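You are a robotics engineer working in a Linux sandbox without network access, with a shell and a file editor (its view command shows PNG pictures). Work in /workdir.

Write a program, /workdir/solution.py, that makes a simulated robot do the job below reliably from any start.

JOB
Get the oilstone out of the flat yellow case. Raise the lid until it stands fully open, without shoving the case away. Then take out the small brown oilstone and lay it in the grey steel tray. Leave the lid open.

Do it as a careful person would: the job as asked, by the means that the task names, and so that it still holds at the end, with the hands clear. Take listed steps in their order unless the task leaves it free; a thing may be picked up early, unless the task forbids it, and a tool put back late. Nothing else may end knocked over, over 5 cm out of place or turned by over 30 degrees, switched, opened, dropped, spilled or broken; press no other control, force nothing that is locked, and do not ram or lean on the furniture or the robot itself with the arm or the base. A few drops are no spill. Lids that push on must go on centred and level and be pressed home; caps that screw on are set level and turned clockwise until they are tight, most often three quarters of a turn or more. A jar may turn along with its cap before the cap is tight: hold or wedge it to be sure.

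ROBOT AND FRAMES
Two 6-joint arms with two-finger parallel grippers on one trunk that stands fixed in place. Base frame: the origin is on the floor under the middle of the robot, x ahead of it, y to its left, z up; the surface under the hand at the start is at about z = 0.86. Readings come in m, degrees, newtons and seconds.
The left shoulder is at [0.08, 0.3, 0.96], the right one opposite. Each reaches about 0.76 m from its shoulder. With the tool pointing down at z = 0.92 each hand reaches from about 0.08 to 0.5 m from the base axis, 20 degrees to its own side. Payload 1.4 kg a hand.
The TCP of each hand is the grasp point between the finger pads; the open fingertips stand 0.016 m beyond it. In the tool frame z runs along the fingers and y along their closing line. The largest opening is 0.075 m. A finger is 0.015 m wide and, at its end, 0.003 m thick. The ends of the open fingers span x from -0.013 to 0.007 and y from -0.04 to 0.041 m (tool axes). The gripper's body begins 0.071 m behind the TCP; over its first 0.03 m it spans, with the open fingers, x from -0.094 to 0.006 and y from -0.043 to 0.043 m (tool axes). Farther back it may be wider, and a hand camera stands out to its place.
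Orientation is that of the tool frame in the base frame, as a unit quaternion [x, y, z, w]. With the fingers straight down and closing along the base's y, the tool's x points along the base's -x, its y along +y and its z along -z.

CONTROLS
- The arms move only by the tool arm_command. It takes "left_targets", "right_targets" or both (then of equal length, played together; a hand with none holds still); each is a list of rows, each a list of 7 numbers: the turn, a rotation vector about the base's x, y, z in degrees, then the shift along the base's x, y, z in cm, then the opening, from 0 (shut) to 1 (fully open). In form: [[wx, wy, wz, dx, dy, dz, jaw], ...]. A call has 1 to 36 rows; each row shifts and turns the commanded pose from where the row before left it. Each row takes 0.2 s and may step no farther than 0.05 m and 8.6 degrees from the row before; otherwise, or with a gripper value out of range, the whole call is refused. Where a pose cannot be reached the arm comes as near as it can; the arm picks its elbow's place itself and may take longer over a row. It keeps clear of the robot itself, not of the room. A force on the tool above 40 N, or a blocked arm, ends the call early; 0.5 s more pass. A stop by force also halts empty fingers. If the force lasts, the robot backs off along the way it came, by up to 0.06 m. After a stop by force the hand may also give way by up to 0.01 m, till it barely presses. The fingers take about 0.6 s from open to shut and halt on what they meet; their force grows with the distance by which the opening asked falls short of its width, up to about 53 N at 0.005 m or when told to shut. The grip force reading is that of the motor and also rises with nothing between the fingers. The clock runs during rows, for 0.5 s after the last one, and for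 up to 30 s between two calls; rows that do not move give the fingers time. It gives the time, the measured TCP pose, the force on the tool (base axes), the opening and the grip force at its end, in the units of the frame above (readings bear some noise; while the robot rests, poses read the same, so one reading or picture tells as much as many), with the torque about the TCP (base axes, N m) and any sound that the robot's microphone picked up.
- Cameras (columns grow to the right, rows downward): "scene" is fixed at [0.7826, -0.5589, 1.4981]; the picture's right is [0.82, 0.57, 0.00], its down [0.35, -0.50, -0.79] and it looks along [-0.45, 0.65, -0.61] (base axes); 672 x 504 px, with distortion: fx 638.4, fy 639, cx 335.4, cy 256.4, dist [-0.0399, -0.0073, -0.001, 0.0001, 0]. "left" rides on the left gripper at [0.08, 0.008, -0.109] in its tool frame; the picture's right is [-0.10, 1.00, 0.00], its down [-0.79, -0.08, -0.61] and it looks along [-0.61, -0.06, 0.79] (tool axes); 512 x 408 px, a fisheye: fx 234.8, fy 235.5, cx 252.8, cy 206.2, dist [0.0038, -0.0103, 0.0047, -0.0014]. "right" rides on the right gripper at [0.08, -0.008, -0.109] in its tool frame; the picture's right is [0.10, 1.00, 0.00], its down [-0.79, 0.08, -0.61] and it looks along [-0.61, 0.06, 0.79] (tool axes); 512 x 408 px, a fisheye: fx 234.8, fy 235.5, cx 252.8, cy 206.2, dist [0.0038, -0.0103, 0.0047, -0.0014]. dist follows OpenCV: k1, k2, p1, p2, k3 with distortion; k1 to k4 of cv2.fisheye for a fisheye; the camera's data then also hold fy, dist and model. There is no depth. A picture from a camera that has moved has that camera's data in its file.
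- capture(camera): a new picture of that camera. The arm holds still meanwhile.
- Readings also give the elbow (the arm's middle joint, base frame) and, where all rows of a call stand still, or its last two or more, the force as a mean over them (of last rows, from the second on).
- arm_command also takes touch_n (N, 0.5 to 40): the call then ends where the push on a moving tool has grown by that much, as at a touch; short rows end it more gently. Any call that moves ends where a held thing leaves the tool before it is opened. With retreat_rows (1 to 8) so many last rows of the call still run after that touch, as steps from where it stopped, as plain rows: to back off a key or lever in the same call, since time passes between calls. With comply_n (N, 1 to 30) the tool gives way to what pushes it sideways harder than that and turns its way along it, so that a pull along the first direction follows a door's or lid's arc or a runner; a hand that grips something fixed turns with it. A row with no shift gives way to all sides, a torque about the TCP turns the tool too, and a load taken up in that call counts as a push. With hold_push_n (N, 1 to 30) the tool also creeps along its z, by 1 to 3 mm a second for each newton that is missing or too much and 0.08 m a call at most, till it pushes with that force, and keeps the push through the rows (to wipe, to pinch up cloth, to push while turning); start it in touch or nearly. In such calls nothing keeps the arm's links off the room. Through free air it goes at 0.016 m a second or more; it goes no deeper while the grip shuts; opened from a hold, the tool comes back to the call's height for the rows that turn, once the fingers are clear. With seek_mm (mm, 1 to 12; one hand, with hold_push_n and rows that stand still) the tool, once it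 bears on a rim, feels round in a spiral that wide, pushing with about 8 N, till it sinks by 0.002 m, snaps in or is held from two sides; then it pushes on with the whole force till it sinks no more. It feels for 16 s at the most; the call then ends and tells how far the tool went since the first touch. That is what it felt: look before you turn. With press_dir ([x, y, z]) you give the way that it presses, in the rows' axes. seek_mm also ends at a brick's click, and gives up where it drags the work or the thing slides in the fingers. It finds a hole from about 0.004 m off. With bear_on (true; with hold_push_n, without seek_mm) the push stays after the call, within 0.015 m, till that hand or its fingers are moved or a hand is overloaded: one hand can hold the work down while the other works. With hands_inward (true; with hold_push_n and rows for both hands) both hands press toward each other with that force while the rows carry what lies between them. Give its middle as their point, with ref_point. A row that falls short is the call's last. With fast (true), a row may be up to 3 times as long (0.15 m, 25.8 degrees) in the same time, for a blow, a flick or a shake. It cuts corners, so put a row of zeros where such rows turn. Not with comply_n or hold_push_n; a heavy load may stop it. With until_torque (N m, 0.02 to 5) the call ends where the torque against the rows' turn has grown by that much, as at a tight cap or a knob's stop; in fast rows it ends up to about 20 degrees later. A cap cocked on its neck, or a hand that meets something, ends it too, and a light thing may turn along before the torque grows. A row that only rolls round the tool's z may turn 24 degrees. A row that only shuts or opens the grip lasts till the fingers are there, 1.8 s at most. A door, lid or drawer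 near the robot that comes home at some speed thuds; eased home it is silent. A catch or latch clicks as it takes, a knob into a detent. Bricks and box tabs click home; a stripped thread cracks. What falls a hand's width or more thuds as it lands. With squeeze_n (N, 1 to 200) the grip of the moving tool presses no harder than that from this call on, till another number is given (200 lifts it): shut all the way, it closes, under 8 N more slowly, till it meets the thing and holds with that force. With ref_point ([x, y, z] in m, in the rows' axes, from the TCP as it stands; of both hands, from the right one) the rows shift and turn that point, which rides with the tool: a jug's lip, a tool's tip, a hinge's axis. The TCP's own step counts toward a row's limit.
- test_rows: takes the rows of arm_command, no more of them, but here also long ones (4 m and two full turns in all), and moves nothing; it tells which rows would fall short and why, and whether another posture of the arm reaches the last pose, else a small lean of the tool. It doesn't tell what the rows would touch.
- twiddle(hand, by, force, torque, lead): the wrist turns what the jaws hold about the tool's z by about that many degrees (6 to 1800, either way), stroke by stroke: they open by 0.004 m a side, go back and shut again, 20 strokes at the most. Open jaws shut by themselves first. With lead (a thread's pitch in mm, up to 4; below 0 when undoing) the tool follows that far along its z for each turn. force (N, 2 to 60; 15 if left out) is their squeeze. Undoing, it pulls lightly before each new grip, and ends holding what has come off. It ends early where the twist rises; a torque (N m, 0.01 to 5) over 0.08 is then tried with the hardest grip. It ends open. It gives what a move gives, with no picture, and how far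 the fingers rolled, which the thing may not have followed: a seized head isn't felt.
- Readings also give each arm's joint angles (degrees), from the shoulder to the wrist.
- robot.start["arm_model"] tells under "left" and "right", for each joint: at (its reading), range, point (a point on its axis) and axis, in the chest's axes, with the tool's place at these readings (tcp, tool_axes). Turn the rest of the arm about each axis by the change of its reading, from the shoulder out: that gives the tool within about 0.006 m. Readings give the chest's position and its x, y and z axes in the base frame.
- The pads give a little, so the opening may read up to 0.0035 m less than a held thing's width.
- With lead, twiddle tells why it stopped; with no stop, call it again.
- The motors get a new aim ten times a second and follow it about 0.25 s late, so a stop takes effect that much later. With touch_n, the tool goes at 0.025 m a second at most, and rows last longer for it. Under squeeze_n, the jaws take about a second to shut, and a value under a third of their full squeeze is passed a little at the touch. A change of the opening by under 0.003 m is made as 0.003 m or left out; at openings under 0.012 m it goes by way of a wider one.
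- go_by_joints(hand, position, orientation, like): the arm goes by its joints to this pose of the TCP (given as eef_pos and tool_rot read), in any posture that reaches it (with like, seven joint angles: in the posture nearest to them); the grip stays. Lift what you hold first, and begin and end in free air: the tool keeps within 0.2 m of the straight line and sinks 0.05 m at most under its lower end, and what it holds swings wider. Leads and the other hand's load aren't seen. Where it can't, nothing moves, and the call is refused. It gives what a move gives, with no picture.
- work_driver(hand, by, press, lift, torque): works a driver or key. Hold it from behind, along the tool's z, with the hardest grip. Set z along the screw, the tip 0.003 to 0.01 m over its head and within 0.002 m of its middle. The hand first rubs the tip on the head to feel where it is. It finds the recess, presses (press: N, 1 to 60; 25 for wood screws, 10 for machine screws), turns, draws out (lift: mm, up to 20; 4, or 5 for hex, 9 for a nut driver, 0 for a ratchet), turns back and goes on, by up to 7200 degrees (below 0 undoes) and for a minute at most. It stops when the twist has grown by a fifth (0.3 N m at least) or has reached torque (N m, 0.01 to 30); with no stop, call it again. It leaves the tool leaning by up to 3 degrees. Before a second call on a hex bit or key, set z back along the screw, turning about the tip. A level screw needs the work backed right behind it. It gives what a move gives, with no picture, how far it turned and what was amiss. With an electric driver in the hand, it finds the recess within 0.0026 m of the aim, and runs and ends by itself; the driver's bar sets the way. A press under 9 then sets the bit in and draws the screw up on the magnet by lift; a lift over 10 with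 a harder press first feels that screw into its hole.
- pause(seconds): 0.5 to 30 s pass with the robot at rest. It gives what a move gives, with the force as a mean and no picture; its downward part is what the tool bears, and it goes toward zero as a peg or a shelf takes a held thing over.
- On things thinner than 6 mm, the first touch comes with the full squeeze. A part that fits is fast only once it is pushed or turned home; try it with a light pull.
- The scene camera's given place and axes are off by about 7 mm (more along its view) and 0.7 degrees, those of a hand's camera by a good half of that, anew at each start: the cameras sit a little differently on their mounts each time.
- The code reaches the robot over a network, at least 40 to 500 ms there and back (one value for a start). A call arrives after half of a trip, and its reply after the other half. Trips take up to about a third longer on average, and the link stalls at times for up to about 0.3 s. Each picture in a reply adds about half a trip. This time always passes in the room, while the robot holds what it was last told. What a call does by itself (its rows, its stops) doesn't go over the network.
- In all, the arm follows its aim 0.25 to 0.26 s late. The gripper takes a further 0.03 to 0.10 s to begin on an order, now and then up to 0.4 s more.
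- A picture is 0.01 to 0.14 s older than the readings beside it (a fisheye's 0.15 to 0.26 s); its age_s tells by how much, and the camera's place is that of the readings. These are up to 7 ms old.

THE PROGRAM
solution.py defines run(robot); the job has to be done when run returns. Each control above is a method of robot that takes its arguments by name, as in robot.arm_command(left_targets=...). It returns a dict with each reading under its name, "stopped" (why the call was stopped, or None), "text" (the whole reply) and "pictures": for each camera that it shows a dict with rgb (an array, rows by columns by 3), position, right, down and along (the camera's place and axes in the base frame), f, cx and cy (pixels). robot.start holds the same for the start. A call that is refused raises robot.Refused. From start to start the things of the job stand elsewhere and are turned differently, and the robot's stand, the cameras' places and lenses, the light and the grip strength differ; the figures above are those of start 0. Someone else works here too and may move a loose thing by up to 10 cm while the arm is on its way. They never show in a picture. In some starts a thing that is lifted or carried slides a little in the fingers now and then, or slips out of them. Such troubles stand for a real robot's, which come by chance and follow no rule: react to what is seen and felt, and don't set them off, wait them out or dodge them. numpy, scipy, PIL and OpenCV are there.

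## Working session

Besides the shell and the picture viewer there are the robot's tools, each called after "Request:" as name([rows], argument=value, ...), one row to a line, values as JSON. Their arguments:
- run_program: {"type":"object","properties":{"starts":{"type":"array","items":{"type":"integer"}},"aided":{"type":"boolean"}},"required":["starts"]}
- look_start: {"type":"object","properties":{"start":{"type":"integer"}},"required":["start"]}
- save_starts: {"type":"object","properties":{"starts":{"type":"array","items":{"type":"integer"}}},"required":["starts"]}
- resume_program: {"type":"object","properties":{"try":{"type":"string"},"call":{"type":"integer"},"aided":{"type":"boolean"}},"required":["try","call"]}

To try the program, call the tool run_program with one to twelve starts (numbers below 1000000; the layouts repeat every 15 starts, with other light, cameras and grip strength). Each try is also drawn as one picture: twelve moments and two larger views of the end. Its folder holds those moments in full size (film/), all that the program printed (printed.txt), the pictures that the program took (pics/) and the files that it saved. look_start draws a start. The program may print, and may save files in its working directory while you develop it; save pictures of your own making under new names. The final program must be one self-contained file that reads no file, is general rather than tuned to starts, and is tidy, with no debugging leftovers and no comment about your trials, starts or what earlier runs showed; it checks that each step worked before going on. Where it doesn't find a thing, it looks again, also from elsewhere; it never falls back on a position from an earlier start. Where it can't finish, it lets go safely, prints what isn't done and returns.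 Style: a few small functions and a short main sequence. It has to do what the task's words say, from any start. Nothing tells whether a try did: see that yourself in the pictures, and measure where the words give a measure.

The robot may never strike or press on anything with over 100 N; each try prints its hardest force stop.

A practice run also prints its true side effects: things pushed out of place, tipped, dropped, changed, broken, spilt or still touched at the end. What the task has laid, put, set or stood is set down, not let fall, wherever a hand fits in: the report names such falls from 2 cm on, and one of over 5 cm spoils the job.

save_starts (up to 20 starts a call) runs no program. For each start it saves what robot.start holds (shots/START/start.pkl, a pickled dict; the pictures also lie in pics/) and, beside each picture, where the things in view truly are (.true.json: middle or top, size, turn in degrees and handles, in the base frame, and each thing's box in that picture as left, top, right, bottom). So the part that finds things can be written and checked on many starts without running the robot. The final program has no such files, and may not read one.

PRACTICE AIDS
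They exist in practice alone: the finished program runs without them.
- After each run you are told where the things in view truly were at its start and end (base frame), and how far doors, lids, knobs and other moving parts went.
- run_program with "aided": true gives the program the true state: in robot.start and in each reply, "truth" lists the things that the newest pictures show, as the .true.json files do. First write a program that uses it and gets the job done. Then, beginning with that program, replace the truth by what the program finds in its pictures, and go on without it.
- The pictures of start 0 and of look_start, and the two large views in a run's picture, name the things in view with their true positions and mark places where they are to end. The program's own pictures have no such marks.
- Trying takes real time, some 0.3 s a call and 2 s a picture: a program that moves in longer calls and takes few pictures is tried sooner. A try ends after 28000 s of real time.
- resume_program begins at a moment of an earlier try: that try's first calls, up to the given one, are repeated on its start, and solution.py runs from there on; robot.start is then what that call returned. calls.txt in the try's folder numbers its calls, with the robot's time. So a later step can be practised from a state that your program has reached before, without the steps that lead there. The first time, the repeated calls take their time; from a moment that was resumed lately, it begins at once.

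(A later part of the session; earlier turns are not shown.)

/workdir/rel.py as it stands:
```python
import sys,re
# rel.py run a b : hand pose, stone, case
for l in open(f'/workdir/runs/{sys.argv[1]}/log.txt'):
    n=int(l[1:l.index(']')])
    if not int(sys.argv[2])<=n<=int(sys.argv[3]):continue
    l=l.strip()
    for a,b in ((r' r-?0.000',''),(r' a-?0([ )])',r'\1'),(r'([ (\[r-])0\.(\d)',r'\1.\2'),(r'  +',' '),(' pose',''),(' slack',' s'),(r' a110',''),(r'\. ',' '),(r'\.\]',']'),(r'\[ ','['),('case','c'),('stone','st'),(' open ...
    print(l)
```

Request:
run_program(starts=[15,16,18,20,24,25,26,27,28,29], aided=true)

```text
start 15: the program ran to its end; ended at 110 s after 74 calls; force stops 0; side effects: none; picture: runs/010_start15/film.png
truly, at the start (base frame, m): electrode case lid middle [0.519, -0.15, 0.904], turned to -0.0 degrees (shut 0.0, open 110.0); oilstone middle [0.52, -0.15, 0.875], turned -90.0 degrees; arbor tray top [0.526, 0.172, 0.864], turned -171.0 degrees; arbor tray middle [0.526, 0.172, 0.88], turned -171.0 degrees; yellow electrode case middle [0.52, -0.15, 0.878], turned -90.0 degrees; left bench drawer middle [0.58, 0.28, 0.71], slid to 0.0 (shut 0.0, open 0.36); middle bench drawer middle [0.58, -0.2, 0.71], slid to 0.0 (shut 0.0, open 0.36); nylon blank middle [0.71, -0.38, 0.882], turned -90.0 degrees; nylon pip middle [0.71, -0.38, 0.904], slid to -0.0 (shut 0.0, open 0.005); steel flat middle [0.71, 0.42, 0.866], turned -90.0 degrees; aluminium blank middle [0.695, -0.46, 0.882], turned -90.0 degrees; aluminium pip middle [0.695, -0.46, 0.904], slid to -0.0 (shut 0.0, open 0.005); dull burr middle [0.77, 0.341, 0.866], slid to 0.0 (shut 0.0, open 0.003); knurled nut middle [0.75, -0.15, 0.898], turned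 -90.0 degrees; brass blank middle [0.69, -0.55, 0.882], turned -90.0 degrees; brass pip middle [0.69, -0.55, 0.904], slid to 0.0 (shut 0.0, open 0.005)
truly, at the end (base frame, m): electrode case lid middle [0.611, -0.15, 0.954], turned to 110.0 degrees (shut 0.0, open 110.0); oilstone middle [0.526, 0.168, 0.875], turned 9.0 degrees; arbor tray top [0.526, 0.172, 0.864], turned -171.0 degrees; arbor tray middle [0.526, 0.172, 0.88], turned -171.0 degrees; yellow electrode case middle [0.52, -0.15, 0.878], turned -90.0 degrees
truly, parts that move: electrode case lid turns from 0 (shut) to 110 (open) degrees: -0 at the start, -0 to 110 on the way, 110 at the end; left bench drawer slides from 0 (shut) to 360 (open) mm: 0 at the start, 0 to 0 on the way, 0 at the end; middle bench drawer slides from 0 (shut) to 360 (open) mm: 0 at the start, 0 to 0 on the way, 0 at the end; nylon pip slides from 0 (shut) to 5 (open) mm: -0 at the start, -0 to -0 on the way, -0 at the end; aluminium pip slides from 0 (shut) to 5 (open) mm: -0 at the start, -0 to -0 on the way, -0 at the end; dull burr slides from 0 (shut) to 3 (open) mm: 0 at the start, 0 to 0 on the way, 0 at the end; brass pip slides from 0 (shut) to 5 (open) mm: 0 at the start, 0 to 0 on the way, 0 at the end; front bush slides from 0 (shut) to 16 (open) mm: 0 at the start, 0 to 0 on the way, 0 at the end
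Done: the lid stands open and the oilstone lies in the tray.

start 16: the program ran to its end; ended at 127 s after 74 calls; force stops 0; side effects: none; picture: runs/010_start16/film.png
truly, at the start (base frame, m): electrode case lid middle [0.519, -0.15, 0.904], turned to -0.0 degrees (shut 0.0, open 110.0); oilstone middle [0.52, -0.15, 0.875], turned -90.0 degrees; arbor tray top [0.546, 0.112, 0.864], turned 136.0 degrees; yellow electrode case middle [0.52, -0.15, 0.878], turned -90.0 degrees; arbor tray middle [0.546, 0.112, 0.88], turned 136.0 degrees; left bench drawer middle [0.58, 0.28, 0.71], slid to 0.0 (shut 0.0, open 0.36); middle bench drawer middle [0.58, -0.2, 0.71], slid to 0.0 (shut 0.0, open 0.36); bright burr middle [0.71, 0.341, 0.866], slid to -0.0 (shut 0.0, open 0.003); nylon blank middle [0.71, -0.38, 0.882], turned -90.0 degrees; steel flat middle [0.71, 0.42, 0.866], turned -90.0 degrees; aluminium blank middle [0.695, -0.46, 0.882], turned -90.0 degrees; aluminium pip middle [0.695, -0.46, 0.904], slid to -0.0 (shut 0.0, open 0.005); dull burr middle [0.77, 0.341, 0.866], slid to 0.0 (shut 0.0, open 0.003); knurled nut middle [0.75, -0.15, 0.898], turned -90.0 degrees; brass blank middle [0.69, -0.55, 0.882], turned -90.0 degrees; brass pip middle [0.69, -0.55, 0.904], slid to 0.0 (shut 0.0, open 0.005)
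truly, at the end (base frame, m): electrode case lid middle [0.611, -0.151, 0.954], turned to 110.0 degrees (shut 0.0, open 110.0); oilstone middle [0.549, 0.109, 0.875], turned -44.0 degrees; arbor tray top [0.546, 0.112, 0.864], turned 136.0 degrees; yellow electrode case middle [0.521, -0.151, 0.878], turned -90.0 degrees; arbor tray middle [0.546, 0.112, 0.88], turned 136.0 degrees
truly, parts that move: electrode case lid turns from 0 (shut) to 110 (open) degrees: -0 at the start, -0 to 110 on the way, 110 at the end; left bench drawer slides from 0 (shut) to 360 (open) mm: 0 at the start, 0 to 0 on the way, 0 at the end; middle bench drawer slides from 0 (shut) to 360 (open) mm: 0 at the start, 0 to 0 on the way, 0 at the end; bright burr slides from 0 (shut) to 3 (open) mm: -0 at the start, -0 to -0 on the way, -0 at the end; aluminium pip slides from 0 (shut) to 5 (open) mm: -0 at the start, -0 to -0 on the way, -0 at the end; dull burr slides from 0 (shut) to 3 (open) mm: 0 at the start, 0 to 0 on the way, 0 at the end; brass pip slides from 0 (shut) to 5 (open) mm: 0 at the start, 0 to 0 on the way, 0 at the end; front bush slides from 0 (shut) to 16 (open) mm: 0 at the start, 0 to 0 on the way, 0 at the end
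Done: the lid stands open and the oilstone lies in the tray.

start 18: the program ran to its end; ended at 132 s after 83 calls; force stops 0; side effects: none; picture: runs/010_start18/film.png
truly, at the start (base frame, m): electrode case lid middle [0.469, -0.2, 0.904], turned to -0.0 degrees (shut 0.0, open 110.0); oilstone middle [0.47, -0.2, 0.875], turned -90.0 degrees; arbor tray top [0.536, 0.03, 0.864], turned 111.0 degrees; yellow electrode case middle [0.47, -0.2, 0.878], turned -90.0 degrees; left bench drawer middle [0.53, 0.23, 0.71], slid to 0.0 (shut 0.0, open 0.36); bright burr middle [0.66, 0.291, 0.866], slid to -0.0 (shut 0.0, open 0.003); steel flat middle [0.66, 0.37, 0.866], turned -90.0 degrees; middle bench drawer middle [0.53, -0.25, 0.71], slid to 0.0 (shut 0.0, open 0.36); arbor tray middle [0.536, 0.03, 0.88], turned 111.0 degrees; dull burr middle [0.72, 0.291, 0.866], slid to 0.0 (shut 0.0, open 0.003); steel flat middle [0.72, 0.37, 0.866], turned -90.0 degrees; nylon blank middle [0.66, -0.43, 0.882], turned -90.0 degrees; aluminium blank middle [0.645, -0.51, 0.882], turned -90.0 degrees; knurled nut middle [0.7, -0.2, 0.898], turned -90.0 degrees; front bush middle [0.68, 0.0, 0.886], slid to 0.0 (shut 0.0, open 0.016); fixture plate middle [0.7, -0.16, 0.882], turned -90.0 degrees
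truly, at the end (base frame, m): electrode case lid middle [0.561, -0.201, 0.954], turned to 110.0 degrees (shut 0.0, open 110.0); oilstone middle [0.528, 0.031, 0.875], turned -70.0 degrees; arbor tray top [0.536, 0.03, 0.864], turned 111.0 degrees; yellow electrode case middle [0.471, -0.201, 0.878], turned -90.0 degrees; arbor tray middle [0.536, 0.03, 0.88], turned 111.0 degrees; bright burr middle [0.66, 0.291, 0.866], slid to -0.0 (shut 0.0, open 0.003); steel flat middle [0.66, 0.37, 0.866], turned -90.0 degrees; nylon blank middle [0.66, -0.43, 0.882], turned -90.0 degrees; middle bench drawer middle [0.53, -0.25, 0.71], slid to 0.0 (shut 0.0, open 0.36); left bench drawer middle [0.53, 0.23, 0.71], slid to 0.0 (shut 0.0, open 0.36); aluminium blank middle [0.645, -0.51, 0.882], turned -90.0 degrees; knurled nut middle [0.7, -0.2, 0.898], turned -90.0 degrees
truly, parts that move: electrode case lid turns from 0 (shut) to 110 (open) degrees: -0 at the start, -0 to 110 on the way, 110 at the end; left bench drawer slides from 0 (shut) to 360 (open) mm: 0 at the start, 0 to 0 on the way, 0 at the end; bright burr slides from 0 (shut) to 3 (open) mm: -0 at the start, -0 to -0 on the way, -0 at the end; middle bench drawer slides from 0 (shut) to 360 (open) mm: 0 at the start, 0 to 0 on the way, 0 at the end; dull burr slides from 0 (shut) to 3 (open) mm: 0 at the start, 0 to 0 on the way, 0 at the end; front bush slides from 0 (shut) to 16 (open) mm: 0 at the start, 0 to 0 on the way, 0 at the end; press ram slides from 0 (shut) to 60 (open) mm: 0 at the start, 0 to 0 on the way, 0 at the end; rear bush slides from 0 (shut) to 16 (open) mm: 0 at the start, 0 to 0 on the way, 0 at the end
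Done: the lid stands open and the oilstone lies in the tray.

start 20: the program ran to its end; ended at 119 s after 71 calls; force stops 0; side effects: none; picture: runs/010_start20/film.png
truly, at the start (base frame, m): electrode case lid middle [0.469, -0.15, 0.904], turned to -0.0 degrees (shut 0.0, open 110.0); oilstone middle [0.47, -0.15, 0.875], turned -90.0 degrees; arbor tray top [0.513, 0.06, 0.864], turned -16.0 degrees; yellow electrode case middle [0.47, -0.15, 0.878], turned -90.0 degrees; left bench drawer middle [0.53, 0.28, 0.71], slid to 0.0 (shut 0.0, open 0.36); middle bench drawer middle [0.53, -0.2, 0.71], slid to 0.0 (shut 0.0, open 0.36); bright burr middle [0.66, 0.341, 0.866], slid to -0.0 (shut 0.0, open 0.003); arbor tray middle [0.513, 0.06, 0.88], turned -16.0 degrees; nylon blank middle [0.66, -0.38, 0.882], turned -90.0 degrees; nylon pip middle [0.66, -0.38, 0.904], slid to -0.0 (shut 0.0, open 0.005); steel flat middle [0.66, 0.42, 0.866], turned -90.0 degrees; aluminium blank middle [0.645, -0.46, 0.882], turned -90.0 degrees; aluminium pip middle [0.645, -0.46, 0.904], slid to -0.0 (shut 0.0, open 0.005); dull burr middle [0.72, 0.341, 0.866], slid to 0.0 (shut 0.0, open 0.003); knurled nut middle [0.7, -0.15, 0.898], turned -90.0 degrees; steel flat middle [0.72, 0.42, 0.866], turned -90.0 degrees
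truly, at the end (base frame, m): electrode case lid middle [0.561, -0.15, 0.954], turned to 110.0 degrees (shut 0.0, open 110.0); oilstone middle [0.51, 0.062, 0.875], turned 178.0 degrees; arbor tray top [0.513, 0.06, 0.864], turned -16.0 degrees; yellow electrode case middle [0.47, -0.15, 0.878], turned -90.0 degrees; arbor tray middle [0.513, 0.06, 0.88], turned -16.0 degrees; nylon pip middle [0.66, -0.38, 0.904], slid to -0.0 (shut 0.0, open 0.005); bright burr middle [0.66, 0.341, 0.866], slid to -0.0 (shut 0.0, open 0.003); nylon blank middle [0.66, -0.38, 0.882], turned -90.0 degrees; aluminium pip middle [0.645, -0.46, 0.904], slid to -0.0 (shut 0.0, open 0.005); aluminium blank middle [0.645, -0.46, 0.882], turned -90.0 degrees; steel flat middle [0.66, 0.42, 0.866], turned -90.0 degrees; left bench drawer middle [0.53, 0.28, 0.71], slid to 0.0 (shut 0.0, open 0.36); middle bench drawer middle [0.53, -0.2, 0.71], slid to 0.0 (shut 0.0, open 0.36)
truly, parts that move: electrode case lid turns from 0 (shut) to 110 (open) degrees: -0 at the start, -0 to 110 on the way, 110 at the end; left bench drawer slides from 0 (shut) to 360 (open) mm: 0 at the start, 0 to 0 on the way, 0 at the end; middle bench drawer slides from 0 (shut) to 360 (open) mm: 0 at the start, 0 to 0 on the way, 0 at the end; bright burr slides from 0 (shut) to 3 (open) mm: -0 at the start, -0 to -0 on the way, -0 at the end; nylon pip slides from 0 (shut) to 5 (open) mm: -0 at the start, -0 to -0 on the way, -0 at the end; aluminium pip slides from 0 (shut) to 5 (open) mm: -0 at the start, -0 to -0 on the way, -0 at the end; dull burr slides from 0 (shut) to 3 (open) mm: 0 at the start, 0 to 0 on the way, 0 at the end; brass pip slides from 0 (shut) to 5 (open) mm: 0 at the start, 0 to 0 on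 the way, 0 at the end
Done: the lid stands open and the oilstone lies in the tray.

start 24: the program ran to its end; ended at 122 s after 74 calls; force stops 0; side effects: none; picture: runs/010_start24/film.png
truly, at the start (base frame, m): electrode case lid middle [0.469, -0.25, 0.904], turned to -0.0 degrees (shut 0.0, open 110.0); arbor tray top [0.53, 0.076, 0.864], turned 122.0 degrees; yellow electrode case middle [0.47, -0.25, 0.878], turned -90.0 degrees; left bench drawer middle [0.53, 0.18, 0.71], slid to 0.0 (shut 0.0, open 0.36); arbor tray middle [0.53, 0.076, 0.88], turned 122.0 degrees; steel flat middle [0.66, 0.32, 0.866], turned -90.0 degrees; middle bench drawer middle [0.53, -0.3, 0.71], slid to 0.0 (shut 0.0, open 0.36); steel flat middle [0.72, 0.32, 0.866], turned -90.0 degrees; knurled nut middle [0.7, -0.25, 0.898], turned -90.0 degrees; nylon blank middle [0.66, -0.48, 0.882], turned -90.0 degrees; nylon pip middle [0.66, -0.48, 0.904], slid to -0.0 (shut 0.0, open 0.005); fixture plate middle [0.7, -0.21, 0.882], turned -90.0 degrees; knurled nut middle [0.7, -0.17, 0.898], turned -90.0 degrees; aluminium blank middle [0.645, -0.56, 0.882], turned -90.0 degrees; aluminium pip middle [0.645, -0.56, 0.904], slid to -0.0 (shut 0.0, open 0.005); steel link middle [0.68, -0.066, 0.871], turned -90.0 degrees
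truly, at the end (base frame, m): electrode case lid middle [0.561, -0.25, 0.954], turned to 110.0 degrees (shut 0.0, open 110.0); oilstone middle [0.551, 0.051, 0.875], turned -90.0 degrees; arbor tray top [0.53, 0.076, 0.864], turned 122.0 degrees; yellow electrode case middle [0.47, -0.25, 0.878], turned -90.0 degrees; arbor tray middle [0.53, 0.076, 0.88], turned 122.0 degrees; steel flat middle [0.66, 0.32, 0.866], turned -90.0 degrees; bright burr middle [0.66, 0.241, 0.866], slid to -0.0 (shut 0.0, open 0.003); middle bench drawer middle [0.53, -0.3, 0.71], slid to 0.0 (shut 0.0, open 0.36); nylon pip middle [0.66, -0.48, 0.904], slid to -0.0 (shut 0.0, open 0.005); knurled nut middle [0.7, -0.25, 0.898], turned -90.0 degrees; left bench drawer middle [0.53, 0.18, 0.71], slid to 0.0 (shut 0.0, open 0.36)
truly, parts that move: electrode case lid turns from 0 (shut) to 110 (open) degrees: -0 at the start, -0 to 110 on the way, 110 at the end; left bench drawer slides from 0 (shut) to 360 (open) mm: 0 at the start, 0 to 0 on the way, 0 at the end; middle bench drawer slides from 0 (shut) to 360 (open) mm: 0 at the start, 0 to 0 on the way, 0 at the end; nylon pip slides from 0 (shut) to 5 (open) mm: -0 at the start, -0 to -0 on the way, -0 at the end; aluminium pip slides from 0 (shut) to 5 (open) mm: -0 at the start, -0 to -0 on the way, -0 at the end; front bush slides from 0 (shut) to 16 (open) mm: 0 at the start, 0 to 0 on the way, 0 at the end; press ram slides from 0 (shut) to 60 (open) mm: 0 at the start, 0 to 0 on the way, 0 at the end; rear bush slides from 0 (shut) to 16 (open) mm: 0 at the start, 0 to 0 on the way, 0 at the end
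Done: the lid stands open and the oilstone lies in the tray.

start 25: the program ran to its end; ended at 544 s after 307 calls; force stops 0; side effects: none; picture: runs/010_start25/film.png
truly, at the start (base frame, m): electrode case lid middle [0.519, -0.2, 0.904], turned to -0.0 degrees (shut 0.0, open 110.0); oilstone middle [0.52, -0.2, 0.875], turned -90.0 degrees; arbor tray top [0.574, 0.124, 0.864], turned 54.0 degrees; yellow electrode case middle [0.52, -0.2, 0.878], turned -90.0 degrees; arbor tray middle [0.574, 0.124, 0.88], turned 54.0 degrees; middle bench drawer middle [0.58, -0.25, 0.71], slid to 0.0 (shut 0.0, open 0.36); left bench drawer middle [0.58, 0.23, 0.71], slid to 0.0 (shut 0.0, open 0.36); steel flat middle [0.71, 0.37, 0.866], turned -90.0 degrees; nylon blank middle [0.71, -0.43, 0.882], turned -90.0 degrees; nylon pip middle [0.71, -0.43, 0.904], slid to -0.0 (shut 0.0, open 0.005); aluminium blank middle [0.695, -0.51, 0.882], turned -90.0 degrees; aluminium pip middle [0.695, -0.51, 0.904], slid to -0.0 (shut 0.0, open 0.005); knurled nut middle [0.75, -0.2, 0.898], turned -90.0 degrees; steel flat middle [0.77, 0.37, 0.866], turned -90.0 degrees; fixture plate middle [0.75, -0.16, 0.882], turned -90.0 degrees; knurled nut middle [0.75, -0.12, 0.898], turned -90.0 degrees
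truly, at the end (base frame, m): electrode case lid middle [0.611, -0.2, 0.954], turned to 110.0 degrees (shut 0.0, open 110.0); oilstone middle [0.516, -0.172, 0.875], turned -92.0 degrees; arbor tray top [0.574, 0.124, 0.864], turned 54.0 degrees; yellow electrode case middle [0.52, -0.2, 0.878], turned -90.0 degrees; arbor tray middle [0.574, 0.124, 0.88], turned 54.0 degrees
truly, parts that move: electrode case lid turns from 0 (shut) to 110 (open) degrees: -0 at the start, -0 to 110 on the way, 110 at the end; middle bench drawer slides from 0 (shut) to 360 (open) mm: 0 at the start, 0 to 0 on the way, 0 at the end; left bench drawer slides from 0 (shut) to 360 (open) mm: 0 at the start, 0 to 0 on the way, 0 at the end; nylon pip slides from 0 (shut) to 5 (open) mm: -0 at the start, -0 to -0 on the way, -0 at the end; aluminium pip slides from 0 (shut) to 5 (open) mm: -0 at the start, -0 to -0 on the way, -0 at the end; brass pip slides from 0 (shut) to 5 (open) mm: 0 at the start, 0 to 0 on the way, 0 at the end; front bush slides from 0 (shut) to 16 (open) mm: 0 at the start, 0 to 0 on the way, 0 at the end; press ram slides from 0 (shut) to 60 (open) mm: 0 at the start, 0 to 0 on the way, 0 at the end
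Setback: the tray does not stay in place.
Setback: the tray does not stay in place.
Setback: the tray does not stay in place.
Setback: the tray does not stay in place.
Setback: the tray does not stay in place.
Setback: the tray does not stay in place.
Setback: the tray does not stay in place.
Setback: the tray does not stay in place.
Setback: the tray does not stay in place.
Setback: the tray does not stay in place.
Setback: the tray does not stay in place.
Setback: the tray does not stay in place.
Setback: the tray does not stay in place.
Setback: the tray does not stay in place.
Setback: the tray does not stay in place.
Setback: the tray does not stay in place.
Setback: the tray does not stay in place.
Setback: the tray does not stay in place.
Setback: the tray does not stay in place.
Setback: the tray does not stay in place.
Not done: the oilstone has not been laid in the tray.

start 26: the program ran to its end; ended at 133 s after 75 calls; force stops 0; side effects: none; picture: runs/010_start26/film.png
truly, at the start (base frame, m): electrode case lid middle [0.519, -0.25, 0.904], turned to -0.0 degrees (shut 0.0, open 110.0); oilstone middle [0.52, -0.25, 0.875], turned -90.0 degrees; arbor tray top [0.521, 0.162, 0.864], turned -107.0 degrees; yellow electrode case middle [0.52, -0.25, 0.878], turned -90.0 degrees; arbor tray middle [0.521, 0.162, 0.88], turned -107.0 degrees; middle bench drawer middle [0.58, -0.3, 0.71], slid to 0.0 (shut 0.0, open 0.36); left bench drawer middle [0.58, 0.18, 0.71], slid to 0.0 (shut 0.0, open 0.36); steel flat middle [0.71, 0.32, 0.866], turned -90.0 degrees; bright burr middle [0.71, 0.241, 0.866], slid to -0.0 (shut 0.0, open 0.003); knurled nut middle [0.75, -0.25, 0.898], turned -90.0 degrees; nylon blank middle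 [0.71, -0.48, 0.882], turned -90.0 degrees; nylon pip middle [0.71, -0.48, 0.904], slid to -0.0 (shut 0.0, open 0.005); fixture plate middle [0.75, -0.21, 0.882], turned -90.0 degrees; steel flat middle [0.77, 0.32, 0.866], turned -90.0 degrees; knurled nut middle [0.75, -0.17, 0.898], turned -90.0 degrees; dull burr middle [0.77, 0.241, 0.866], slid to 0.0 (shut 0.0, open 0.003)
truly, at the end (base frame, m): electrode case lid middle [0.612, -0.25, 0.954], turned to 110.0 degrees (shut 0.0, open 110.0); oilstone middle [0.503, 0.145, 0.875], turned -108.0 degrees; arbor tray top [0.521, 0.162, 0.864], turned -107.0 degrees; yellow electrode case middle [0.522, -0.249, 0.878], turned -91.0 degrees; arbor tray middle [0.521, 0.162, 0.88], turned -107.0 degrees
truly, parts that move: electrode case lid turns from 0 (shut) to 110 (open) degrees: -0 at the start, -0 to 110 on the way, 110 at the end; middle bench drawer slides from 0 (shut) to 360 (open) mm: 0 at the start, 0 to 0 on the way, 0 at the end; left bench drawer slides from 0 (shut) to 360 (open) mm: 0 at the start, 0 to 0 on the way, 0 at the end; bright burr slides from 0 (shut) to 3 (open) mm: -0 at the start, -0 to -0 on the way, -0 at the end; nylon pip slides from 0 (shut) to 5 (open) mm: -0 at the start, -0 to -0 on the way, -0 at the end; dull burr slides from 0 (shut) to 3 (open) mm: 0 at the start, 0 to 0 on the way, 0 at the end; aluminium pip slides from 0 (shut) to 5 (open) mm: -0 at the start, -0 to -0 on the way, -0 at the end; front bush slides from 0 (shut) to 16 (open) mm: 0 at the start, 0 to 0 on the way, 0 at the end
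Done: the lid stands open and the oilstone lies in the tray.

start 27: the program ran to its end; ended at 140 s after 72 calls; force stops 0; side effects: none; picture: runs/010_start27/film.png
truly, at the start (base frame, m): electrode case lid middle [0.519, -0.2, 0.904], turned to -0.0 degrees (shut 0.0, open 110.0); oilstone middle [0.52, -0.2, 0.875], turned -90.0 degrees; arbor tray top [0.531, 0.03, 0.864], turned 69.0 degrees; yellow electrode case middle [0.52, -0.2, 0.878], turned -90.0 degrees; middle bench drawer middle [0.58, -0.25, 0.71], slid to 0.0 (shut 0.0, open 0.36); left bench drawer middle [0.58, 0.23, 0.71], slid to 0.0 (shut 0.0, open 0.36); arbor tray middle [0.531, 0.03, 0.88], turned 69.0 degrees; bright burr middle [0.71, 0.291, 0.866], slid to -0.0 (shut 0.0, open 0.003); steel flat middle [0.71, 0.37, 0.866], turned -90.0 degrees; nylon blank middle [0.71, -0.43, 0.882], turned -90.0 degrees; aluminium blank middle [0.695, -0.51, 0.882], turned -90.0 degrees; knurled nut middle [0.75, -0.2, 0.898], turned -90.0 degrees; dull burr middle [0.77, 0.291, 0.866], slid to 0.0 (shut 0.0, open 0.003); steel flat middle [0.77, 0.37, 0.866], turned -90.0 degrees; fixture plate middle [0.75, -0.16, 0.882], turned -90.0 degrees; knurled nut middle [0.75, -0.12, 0.898], turned -90.0 degrees
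truly, at the end (base frame, m): electrode case lid middle [0.611, -0.2, 0.954], turned to 110.0 degrees (shut 0.0, open 110.0); oilstone middle [0.531, 0.029, 0.875], turned -126.0 degrees; arbor tray top [0.531, 0.03, 0.864], turned 70.0 degrees; yellow electrode case middle [0.52, -0.2, 0.878], turned -90.0 degrees; arbor tray middle [0.531, 0.03, 0.88], turned 70.0 degrees
truly, parts that move: electrode case lid turns from 0 (shut) to 110 (open) degrees: -0 at the start, -0 to 110 on the way, 110 at the end; middle bench drawer slides from 0 (shut) to 360 (open) mm: 0 at the start, 0 to 0 on the way, 0 at the end; left bench drawer slides from 0 (shut) to 360 (open) mm: 0 at the start, 0 to 0 on the way, 0 at the end; bright burr slides from 0 (shut) to 3 (open) mm: -0 at the start, -0 to -0 on the way, -0 at the end; dull burr slides from 0 (shut) to 3 (open) mm: 0 at the start, 0 to 0 on the way, 0 at the end; front bush slides from 0 (shut) to 16 (open) mm: 0 at the start, 0 to 0 on the way, 0 at the end; press ram slides from 0 (shut) to 60 (open) mm: 0 at the start, 0 to 0 on the way, 0 at the end; press lever turns from 0 (shut) to 150 (open) degrees: 0 at the start, 0 to 0 on the way, 0 at the end
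Done: the lid stands open and the oilstone lies in the tray.

start 28: the program ran to its end; ended at 112 s after 70 calls; force stops 0; side effects: none; picture: runs/010_start28/film.png
truly, at the start (base frame, m): electrode case lid middle [0.469, -0.15, 0.904], turned to -0.0 degrees (shut 0.0, open 110.0); oilstone middle [0.47, -0.15, 0.875], turned -90.0 degrees; arbor tray top [0.512, 0.113, 0.864], turned -93.0 degrees; yellow electrode case middle [0.47, -0.15, 0.878], turned -90.0 degrees; arbor tray middle [0.512, 0.113, 0.88], turned -93.0 degrees; left bench drawer middle [0.53, 0.28, 0.71], slid to 0.0 (shut 0.0, open 0.36); middle bench drawer middle [0.53, -0.2, 0.71], slid to 0.0 (shut 0.0, open 0.36); nylon blank middle [0.66, -0.38, 0.882], turned -90.0 degrees; steel flat middle [0.66, 0.42, 0.866], turned -90.0 degrees; aluminium blank middle [0.645, -0.46, 0.882], turned -90.0 degrees; aluminium pip middle [0.645, -0.46, 0.904], slid to -0.0 (shut 0.0, open 0.005); dull burr middle [0.72, 0.341, 0.866], slid to 0.0 (shut 0.0, open 0.003); knurled nut middle [0.7, -0.15, 0.898], turned -90.0 degrees; steel flat middle [0.72, 0.42, 0.866], turned -90.0 degrees; brass blank middle [0.64, -0.55, 0.882], turned -90.0 degrees; brass pip middle [0.64, -0.55, 0.904], slid to 0.0 (shut 0.0, open 0.005)
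truly, at the end (base frame, m): electrode case lid middle [0.561, -0.15, 0.954], turned to 110.0 degrees (shut 0.0, open 110.0); oilstone middle [0.514, 0.111, 0.875], turned -108.0 degrees; arbor tray top [0.512, 0.113, 0.864], turned -93.0 degrees; yellow electrode case middle [0.47, -0.15, 0.878], turned -90.0 degrees; arbor tray middle [0.512, 0.113, 0.88], turned -93.0 degrees; bright burr middle [0.66, 0.341, 0.866], slid to -0.0 (shut 0.0, open 0.003); nylon blank middle [0.66, -0.38, 0.882], turned -90.0 degrees; aluminium blank middle [0.645, -0.46, 0.882], turned -90.0 degrees; left bench drawer middle [0.53, 0.28, 0.71], slid to 0.0 (shut 0.0, open 0.36); steel flat middle [0.66, 0.42, 0.866], turned -90.0 degrees; middle bench drawer middle [0.53, -0.2, 0.71], slid to 0.0 (shut 0.0, open 0.36)
truly, parts that move: electrode case lid turns from 0 (shut) to 110 (open) degrees: -0 at the start, -0 to 110 on the way, 110 at the end; left bench drawer slides from 0 (shut) to 360 (open) mm: 0 at the start, 0 to 0 on the way, 0 at the end; middle bench drawer slides from 0 (shut) to 360 (open) mm: 0 at the start, 0 to 0 on the way, 0 at the end; aluminium pip slides from 0 (shut) to 5 (open) mm: -0 at the start, -0 to -0 on the way, -0 at the end; dull burr slides from 0 (shut) to 3 (open) mm: 0 at the start, 0 to 0 on the way, 0 at the end; brass pip slides from 0 (shut) to 5 (open) mm: 0 at the start, 0 to 0 on the way, 0 at the end; front bush slides from 0 (shut) to 16 (open) mm: 0 at the start, 0 to 0 on the way, 0 at the end; rear bush slides from 0 (shut) to 16 (open) mm: 0 at the start, 0 to 0 on the way, 0 at the end
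Done: the lid stands open and the oilstone lies in the tray.

start 29: the program ran to its end; ended at 171 s after 107 calls; force stops 0; side effects: none; picture: runs/010_start29/film.png
truly, at the start (base frame, m): electrode case lid middle [0.519, -0.25, 0.904], turned to -0.0 degrees (shut 0.0, open 110.0); oilstone middle [0.52, -0.25, 0.875], turned -90.0 degrees; arbor tray top [0.523, 0.118, 0.864], turned -8.0 degrees; arbor tray middle [0.523, 0.118, 0.88], turned -8.0 degrees; left bench drawer middle [0.58, 0.18, 0.71], slid to 0.0 (shut 0.0, open 0.36); steel flat middle [0.71, 0.32, 0.866], turned -90.0 degrees; steel flat middle [0.77, 0.32, 0.866], turned -90.0 degrees; dull burr middle [0.77, 0.241, 0.866], slid to 0.0 (shut 0.0, open 0.003); right bench drawer middle [0.58, -0.78, 0.71], slid to 0.0 (shut 0.0, open 0.36); yellow electrode case middle [0.52, -0.25, 0.878], turned -90.0 degrees; brass blank middle [0.69, -0.65, 0.882], turned -90.0 degrees; brass pip middle [0.69, -0.65, 0.904], slid to 0.0 (shut 0.0, open 0.005); aluminium blank middle [0.695, -0.56, 0.882], turned -90.0 degrees
truly, at the end (base frame, m): electrode case lid middle [0.61, -0.25, 0.954], turned to 110.0 degrees (shut 0.0, open 110.0); oilstone middle [0.498, 0.131, 0.875], turned -155.0 degrees; arbor tray top [0.523, 0.118, 0.864], turned -8.0 degrees; yellow electrode case middle [0.52, -0.25, 0.878], turned -90.0 degrees; arbor tray middle [0.523, 0.118, 0.88], turned -8.0 degrees
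truly, parts that move: electrode case lid turns from 0 (shut) to 110 (open) degrees: -0 at the start, -0 to 110 on the way, 110 at the end; left bench drawer slides from 0 (shut) to 360 (open) mm: 0 at the start, 0 to 0 on the way, 0 at the end; dull burr slides from 0 (shut) to 3 (open) mm: 0 at the start, 0 to 0 on the way, 0 at the end; right bench drawer slides from 0 (shut) to 360 (open) mm: 0 at the start, 0 to 0 on the way, 0 at the end; brass pip slides from 0 (shut) to 5 (open) mm: 0 at the start, 0 to 0 on the way, 0 at the end; front bush slides from 0 (shut) to 16 (open) mm: 0 at the start, 0 to 0 on the way, 0 at the end; press ram slides from 0 (shut) to 60 (open) mm: 0 at the start, 0 to 0 on the way, 0 at the end; rear bush slides from 0 (shut) to 16 (open) mm: 0 at the start, 0 to 0 on the way, 0 at the end
Setback: the stone had to be drawn away from a wall first.
Setback: the stone is not between the fingers.
Done: the lid stands open and the oilstone lies in the tray.
```

```bash
cd /workdir && python summ.py '010*' | cut -c1-260; python rel.py 010_start25 48 82
```

```text
010_start15 lid |pick l41 [56]off9 rel(r4 a0) || lag lid 15 case 0/0 [105, 108] t0.70#16 c0.58#8 s0.64#11
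010_start16 lid |pick l41 [53]off7 rel(r4 a2) || lag lid 15 case 0/1 [108, 108] t0.67#16 c0.56#8 s0.53#11
010_start18 lid |pick l41 [61]off11 rel(r4 a2) || lag lid 13 case 0/1 [105, 105] t0.67#18 c0.61#8 s0.71#12
010_start20 lid |pick r41 [47]off3 rel(r4 a1) || lag lid 13 case 0/0 [107, 107] t0.71#16 c0.60#8 s0.52#12
010_start24 lid |pick r41 [50]off1 slid19 rel(r4 a8) || lag lid 13 case 0/0 [103, 106] t0.74#14 c0.61#8 s0.62#11
010_start25 lid |pick r41 [52]off1 ![63]y does not stay in place ![75]y does not stay in place ![87]y does not stay in place ![99]y does not stay in place ![111]y does not stay in place ![123]y does not stay in place ![135]y does not stay in place ![147]y does
010_start26 lid |pick r41 [51]off2 slid25 rel(r4 a13) || lag lid 16 case 1/2 [105, 105] t0.70#17 c0.62#8 s0.63#13
010_start27 lid |pick r36 [50]off1 rel(r4 a2) || lag lid 15 case 0/0 [105, 108] t0.67#19 c0.61#8 s0.60#15
010_start28 lid |pick r41 [47]off1 rel(r4 a3) || lag lid 12 case 0/0 [107, 105] t0.66#14 c0.60#8 s0.64#11
010_start29 lid |pick r41 |drag r ![54]n away from a wall first |pick r41 [64]off1 ![66] not between the fingers |pick r36 [84]off3 slid18 rel(r4 a8) || lag lid 15 case 0/0 [105, 106] t0.49#28 c0.63#8 s0.00#19
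[48] r 1 [.506 -.167 .069] [-18 37 62] lag [-1 -1 2] s 17.7 .0479 c(.520 -.200 0) st(.510 -.171 -90 r.004)
[49] r 5 [.507 -.167 .049] [-18 37 62] lag [0 -2 6] s 23.1 .0479 c(.520 -.200 0) st(.510 -.171 -90 r.004)
[50] r 1 [.507 -.167 .045] [-18 37 62] lag [1 -2 5] s 24.0 .0479 c(.520 -.200 0) st(.510 -.171 -90 r.004)
[51] r 4 [.505 -.166 .028] [-19 37 62] lag [0 -2 6] s 28.0 .0479 c(.520 -.200 0) st(.510 -.171 -90 r.004)
[52] r 2 [.505 -.165 .028] [-19 37 62] lag [-0 -1 6] s 28.0 .0245 c(.520 -.200 0) st(.511 -.171 -91 r.004)
[53] r 7 [.504 -.164 .103] [-18 37 62] lag [-1 -1 -2] s 9.3 .0245 c(.520 -.200 0) st(.509 -.172 -91 a1 r.078)
[53] >> set_down right
[54] r 20 [.485 -.044 .094] [-29 -28 -38] lag [-3 -3 -9] s 25.6 .0245 c(.520 -.200 0) st(.474 -.043 170 a9 r.064)
[55] see#16 tray(.599 .113 49) true tray(.574 .124 54) err [-5.3 -3.5 -.3] [.66, .46, .24]
[56] r 4 [.484 -.023 .101] [-21 -35 -56] lag [-5 -2 -2] s 13.3 .0245 c(.520 -.200 0) st(.473 -.018 155 a3 r.081)
[57] see#17 tray(.599 .112 49) true tray(.574 .124 54) err [-2 -3.7 1.6] [.69, .69, .26]
[58] r 14 [.562 .099 .1 ] [-45 0 13] lag [-8 -3 -7] s 2.8 .0245 c(.520 -.200 0) st(.562 .093 -127 a14 r.070)
[59] see#18 tray(.575 .133 50) true tray(.574 .124 54) err [-4.8 -1.9 -1.8] [.68, .68, .52]
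[60] r 11 [.483 -.031 .09 ] [-29 -28 -39] lag [-4 1 -13] s 29.5 .0245 c(.520 -.200 0) st(.472 -.028 171 a5 r.068)
[61] see#19 tray(.600 .113 49) true tray(.574 .124 54) err [-3.3 -4.4 .2] [.7, .7, .27, .14]
[62] r 13 [.567 .1 .1 ] [-45 8 27] lag [-6 -2 -7] s 2.3 .0245 c(.520 -.200 0) st(.571 .094 -112 a17 r.071)
[63] see#20 tray(.573 .132 50) true tray(.574 .124 54) err [-3.6 -1.6 -3.8] [.76, .61, .45]
[63] !! Setback set_down the tray does not stay in place
[64] r 7 [.454 .032 .128] [-28 0 0] lag [-4 -3 -12] s 2.9 .0245 c(.520 -.200 0) st(.451 .025 -134 a15 r.097)
[65] see#21 tray(.584 .120 50) true tray(.574 .124 54) err [-.4 -2.3 -1.7] [.49, .34]
[65] >> set_down right
[66] r 12 [.465 -.017 .097] [-19 -36 -58] lag [-3 -1 -6] s 16.0 .0245 c(.520 -.200 0) st(.454 -.013 155 a5 r.070)
[67] see#22 tray(.597 .109 49) true tray(.574 .124 54) err [-6.3 -4.3 .4] [.69, .69, .36]
[68] r 15 [.562 .095 .102] [-45 1 13] lag [-7 -4 -5] s 2.6 .0245 c(.520 -.200 0) st(.562 .090 -127 a13 r.077)
[69] see#23 tray(.575 .132 50) true tray(.574 .124 54) err [-4.2 -2.2 -2.7] [.71, .52, .36]
[70] r 11 [.486 -.031 .093] [-29 -28 -39] lag [-2 1 -10] s 28.5 .0245 c(.520 -.200 0) st(.474 -.029 170 a5 r.070)
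[71] see#24 tray(.600 .112 49) true tray(.574 .124 54) err [-3.5 -4.4 .1] [.7, .7, .24, .21]
[72] r 13 [.567 .096 .101] [-45 8 27] lag [-6 -5 -6] s 2.2 .0245 c(.520 -.200 0) st(.571 .090 -112 a18 r.073)
[73] see#25 tray(.573 .132 51) true tray(.574 .124 54) err [-3.4 -1.8 -4.1] [.73, .49, .36]
[74] r 14 [.486 -.035 .09 ] [-29 -28 -39] lag [-2 -2 -13] s 25.3 .0245 c(.520 -.200 0) st(.475 -.034 170 a7 r.065)
[75] see#26 tray(.598 .114 49) true tray(.574 .124 54) err [-3.3 -4.1 -.2] [.67, .67, .23]
[75] !! Setback set_down the tray does not stay in place
[76] r 9 [.469 .015 .137] [-24 -0 -0] lag [-3 -2 -3] s 3.5 .0245 c(.520 -.200 0) st(.463 .010 -137 a14 r.107)
[77] see#27 tray(.589 .114 50) true tray(.574 .124 54) err [2.9 -4.7 -3.3] [.65, .65]
[77] >> set_down right
[78] r 6 [.56 .099 .104] [-45 8 27] lag [-3 -4 -3] s 2.2 .0245 c(.520 -.200 0) st(.565 .092 -112 a15 r.071)
[79] see#28 tray(.573 .133 50) true tray(.574 .124 54) err [-6.3 -1.6 -3.6] [.76, .72, .49]
[80] r 13 [.486 -.034 .09 ] [-29 -28 -39] lag [-1 -2 -13] s 25.1 .0245 c(.520 -.200 0) st(.476 -.033 170 a7 r.068)
[81] see#29 tray(.599 .115 49) true tray(.574 .124 54) err [-3.4 -4.2 0 ] [.7, .69, .24]
[82] r 13 [.564 .099 .101] [-45 8 27] lag [-8 -5 -6] s 1.6 .0245 c(.520 -.200 0) st(.568 .093 -112 a17 r.074)
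```

```bash
cd /workdir && python rel.py 010_start18 39 62; echo; python rel.py 010_start29 43 70 | cut -c1-140
```

```text
[39] see#10 c(.481 -.196 0) true c(.470 -.200 0) err [1.1 -2 -3.3] [.76, .75, .43, .41, .22]
[39] see#11 tray(.558 .042 -69) true tray(.536 .030 111) err [2.7 -.9 -3.5] [.71, .7]
[39] see#12 st(.484 -.193 -90 r.004) true st(.470 -.200 -90 r.004) err [3.8 -.8 -3.6] [.71, .36, .34, .26, .27]
[39] >> choose_grip
[40] r 8 [.303 -.299 .218] [-34 8 12] lag [3 1 -2] s 18.3 .0750 c(.470 -.200 0) st(.470 -.200 -90 r.004)
[40] >> pick_up left 41
[41] l 22 [.485 -.185 .093] [-42 -18 -39] lag [1 3 1] s 2.9 .0480 c(.470 -.200 0) st(.470 -.200 -90 r.004)
[42] see#13 c(.469 -.201 1) true c(.470 -.200 0) err [-10.9 2.9 -.1] [.73, .3, .28, .25, .1]
[42] see#14 tray(.558 .042 -69) true tray(.536 .030 111) err [-10.9 2.9 -.1] [.0]
[42] see#15 st(.468 -.206 -89 r.004) true st(.470 -.200 -90 r.004) err [-8.2 3.5 -.4] [.76, .76, .66, .38, .3]
[43] l 1 [.47 -.2 .098] [-45 -16 -37] lag [3 -0 6] s 1.7 .0480 c(.470 -.200 0) st(.470 -.200 -90 r.004)
[44] see#16 c(.470 -.199 1) true c(.470 -.200 0) err [-10.3 3.1 -.4] [.74, .73, .23, .23, .22]
[44] see#17 st(.470 -.204 -89 r.004) true st(.470 -.200 -90 r.004) err [-8.2 2.8 -.4] [.82, .82, .51, .52, .05]
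[45] l 6 [.468 -.196 .053] [-42 -13 -40] lag [1 2 -9] s 6.3 .0480 c(.470 -.200 0) st(.470 -.200 -90 r.004)
[46] l 2 [.473 -.198 .08 ] [-43 -13 -40] lag [4 1 7] s 2.9 .0480 c(.470 -.200 0) st(.470 -.200 -90 r.004)
[47] l 2 [.466 -.199 .052] [-41 -13 -40] lag [-1 1 -12] s 5.4 .0480 c(.470 -.200 0) st(.470 -.200 -90 r.004)
[48] l 2 [.473 -.199 .084] [-44 -13 -40] lag [4 -0 9] s 2.4 .0480 c(.470 -.200 0) st(.470 -.200 -90 r.004)
[49] l 1 [.472 -.197 .077] [-43 -13 -40] lag [2 1 -5] s 3.4 .0480 c(.470 -.200 0) st(.470 -.200 -90 r.004)
[50] l 2 [.473 -.199 .078] [-43 -13 -40] lag [-1 0 4] s 3.5 .0480 c(.470 -.200 0) st(.470 -.200 -90 r.004)
[51] l 2 [.475 -.199 .071] [-43 -13 -40] lag [0 -1 5] s 2.2 .0480 c(.470 -.200 0) st(.470 -.200 -90 r.004)
[52] l 1 [.474 -.199 .065] [-43 -13 -40] lag [-0 -1 1] s 2.9 .0480 c(.470 -.200 0) st(.470 -.200 -90 r.004)
[53] l 1 [.474 -.198 .065] [-42 -13 -40] lag [-1 -1 -2] s 2.5 .0480 c(.470 -.200 0) st(.470 -.200 -90 r.004)
[54] l 4 [.472 -.2 .044] [-42 -13 -40] lag [-3 -2 -5] s 5.8 .0480 c(.470 -.200 0) st(.470 -.200 -90 r.004)
[55] l 1 [.476 -.197 .044] [-42 -13 -40] lag [-1 -1 -7] s 5.2 .0480 c(.470 -.200 0) st(.470 -.200 -90 r.004)
[56] l 1 [.475 -.198 .046] [-42 -13 -40] lag [-1 -1 -7] s 4.9 .0480 c(.470 -.200 0) st(.470 -.200 -90 r.004)
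[57] l 3 [.474 -.2 .035] [-42 -13 -40] lag [-2 -3 -1] s 7.9 .0480 c(.470 -.200 0) st(.471 -.200 -90 r.004)
[58] l 1 [.474 -.2 .035] [-42 -14 -40] lag [-2 -4 4] s 9.0 .0480 c(.470 -.200 0) st(.471 -.200 -90 r.004)
[59] l 1 [.474 -.2 .035] [-43 -14 -40] lag [-3 -6 8] s 10.1 .0480 c(.470 -.200 0) st(.471 -.200 -90 r.004)
[60] l 1 [.475 -.2 .035] [-44 -14 -40] lag [-3 -7 13] s 11.1 .0480 c(.470 -.200 0) st(.472 -.201 -90 r.004)
[61] l 2 [.476 -.203 .038] [-45 -15 -40] lag [-1 -10 16] s 11.1 .0246 c(.471 -.201 0) st(.484 -.204 -90 a18 r.004)
[62] l 7 [.477 -.189 .077] [-42 -14 -41] lag [-1 4 -28] s 2.4 .0246 c(.471 -.201 0) st(.477 -.190 -89 a17 r.037)
[62] >> set_down left

[43] r 2 [.486 -.249 .102] [-10 43 79] lag [-0 -1 4] s 7.4 .0000 c(.520 -.250 0) st(.482 -.242 -88 r.004)
[44] r 7 [.48 -.243 .069] [-8 41 80] lag [2 -1 5] s 12.5 .0000 c(.520 -.250 0) st(.482 -.242 -88 r.004)
[45] r 1 [.476 -.243 .063] [-7 41 80] lag [0 -1 1] s 13.1 .0000 c(.520 -.250 0) st(.482 -.242 -88 r.004)
[46] r 1 [.475 -.242 .063] [-7 41 79] lag [-2 -1 -2] s 12.4 .0000 c(.520 -.250 0) st(.482 -.242 -88 r.004)
[47] r 1 [.478 -.244 .069] [-7 41 80] lag [-0 -1 2] s 11.5 .0000 c(.520 -.250 0) st(.482 -.242 -88 r.004)
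[48] r 4 [.48 -.243 .054] [-8 41 80] lag [2 -2 6] s 15.8 .0000 c(.520 -.250 0) st(.482 -.242 -88 r.004)
[49] r 1 [.478 -.243 .05 ] [-8 41 79] lag [1 -2 5] s 16.8 .0000 c(.520 -.250 0) st(.482 -.242 -88 r.004)
[50] r 6 [.479 -.243 .048] [-9 41 79] lag [2 -2 19] s 19.9 .0000 c(.520 -.250 0) st(.482 -.242 -88 r.004)
[51] r 5 [.48 -.243 .047] [-7 42 78] lag [-9 -1 19] s 18.0 .0000 c(.520 -.250 0) st(.482 -.242 -88 r.004)
[52] r 4 [.49 -.242 .048] [-6 42 79] lag [-11 -0 19] s 15.9 .0000 c(.520 -.250 0) st(.490 -.240 -88 r.004)
[53] r 4 [.503 -.241 .048] [-7 42 78] lag [-9 1 19] s 13.4 .0000 c(.520 -.250 0) st(.501 -.239 -89 r.004)
[54] r 7 [.512 -.244 .101] [-10 41 80] lag [0 -3 -4] s 3.2 .0000 c(.520 -.250 0) st(.501 -.239 -89 r.004)
[54] !! Setback pick_up the st had to be drawn away from a wall first
[55] r 16 [.43 -.247 .137] [-24 0 1] lag [1 -3 -3] s 30.4 .0750 c(.520 -.250 0) st(.501 -.239 -89 r.004)
[56] see#14 c(.525 -.254 -3) true c(.520 -.250 0) err [-.6 -2.3 .5] [.73, .72, .36, .34, .33]
[56] see#15 st(.507 -.241 -92 r.004) true st(.501 -.239 -89 r.004) err [2 -2.2 .2] [.65, .65, .53, .51, .45]
[56] >> choose_grip
[56] >> pick_up right 41
[57] r 15 [.504 -.25 .095] [-7 40 79] lag [-3 -3 3] s 6.4 .0481 c(.520 -.250 0) st(.501 -.239 -89 r.004)
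[58] see#16 c(.515 -.252 -3) true c(.520 -.250 0) err [3.1 1.5 -2.3] [.79, .79, .21, .23, .21]
[58] see#17 st(.497 -.234 -92 r.004) true st(.501 -.239 -89 r.004) err [5.9 1 -3.3] [.74, .77, .77, .5, .36]
[59] r 6 [.5 -.24 .069] [-9 41 78] lag [-1 -3 6] s 10.4 .0481 c(.520 -.250 0) st(.501 -.239 -89 r.004)
[60] r 1 [.499 -.24 .066] [-8 41 78] lag [-0 -3 4] s 11.1 .0481 c(.520 -.250 0) st(.501 -.239 -89 r.004)
[61] r 4 [.499 -.24 .046] [-9 41 78] lag [0 -3 5] s 15.7 .0481 c(.520 -.250 0) st(.501 -.239 -89 r.004)
[62] r 4 [.5 -.24 .03] [-9 41 78] lag [2 -3 7] s 19.5 .0481 c(.520 -.250 0) st(.501 -.239 -89 r.004)
[63] r 1 [.498 -.24 .027] [-9 41 78] lag [1 -3 7] s 20.2 .0481 c(.520 -.250 0) st(.501 -.239 -89 r.004)
[64] r 2 [.498 -.241 .026] [-9 40 78] lag [1 -4 6] s 20.2 .0246 c(.520 -.250 0) st(.502 -.239 -90 r.004)
[65] r 8 [.497 -.242 .096] [-8 40 78] lag [-0 -5 -9] s 3.2 .0246 c(.520 -.250 0) st(.502 -.240 -90 a1 r.073)
[65] >> set_down right
[66] EXTRA {'stopped in row 7 (right hand)': 'the held thing left the tool; the commanded is now the measured one'} stopped in row 7 (right 
[66] r 19 [.495 -.125 .101] [-18 23 46] lag [0 0 0] s 17.4 .0000 c(.520 -.250 0) st(.503 -.227 -120 r.004)
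[66] !! Setback set_down the st is not between the fingers
[67] r 12 [.3 -.298 .223] [-34 9 12] lag [1 2 3] s 19.1 .0000 c(.520 -.250 0) st(.503 -.227 -120 r.004)
[68] l 10 [.464 .138 .143] [-26 0 -0] lag [3 2 3] s 28.6 .0750 c(.520 -.250 0) st(.503 -.227 -120 r.004)
[69] see#18 tray(.526 .115 -7) true tray(.523 .118 -8) err [-11.6 1.6 .3] [.82, .82, .54, .34]
[69] see#19 st(.507 .117 23 r.004) true st(.503 -.227 -120 r.004) err [-11.6 1.6 .3] [.0]
[70] l 10 [.308 .299 .22 ] [-35 -8 -12] lag [8 -1 -0] s 18.8 .0750 c(.520 -.250 0) st(.503 -.227 -120 r.004)
```

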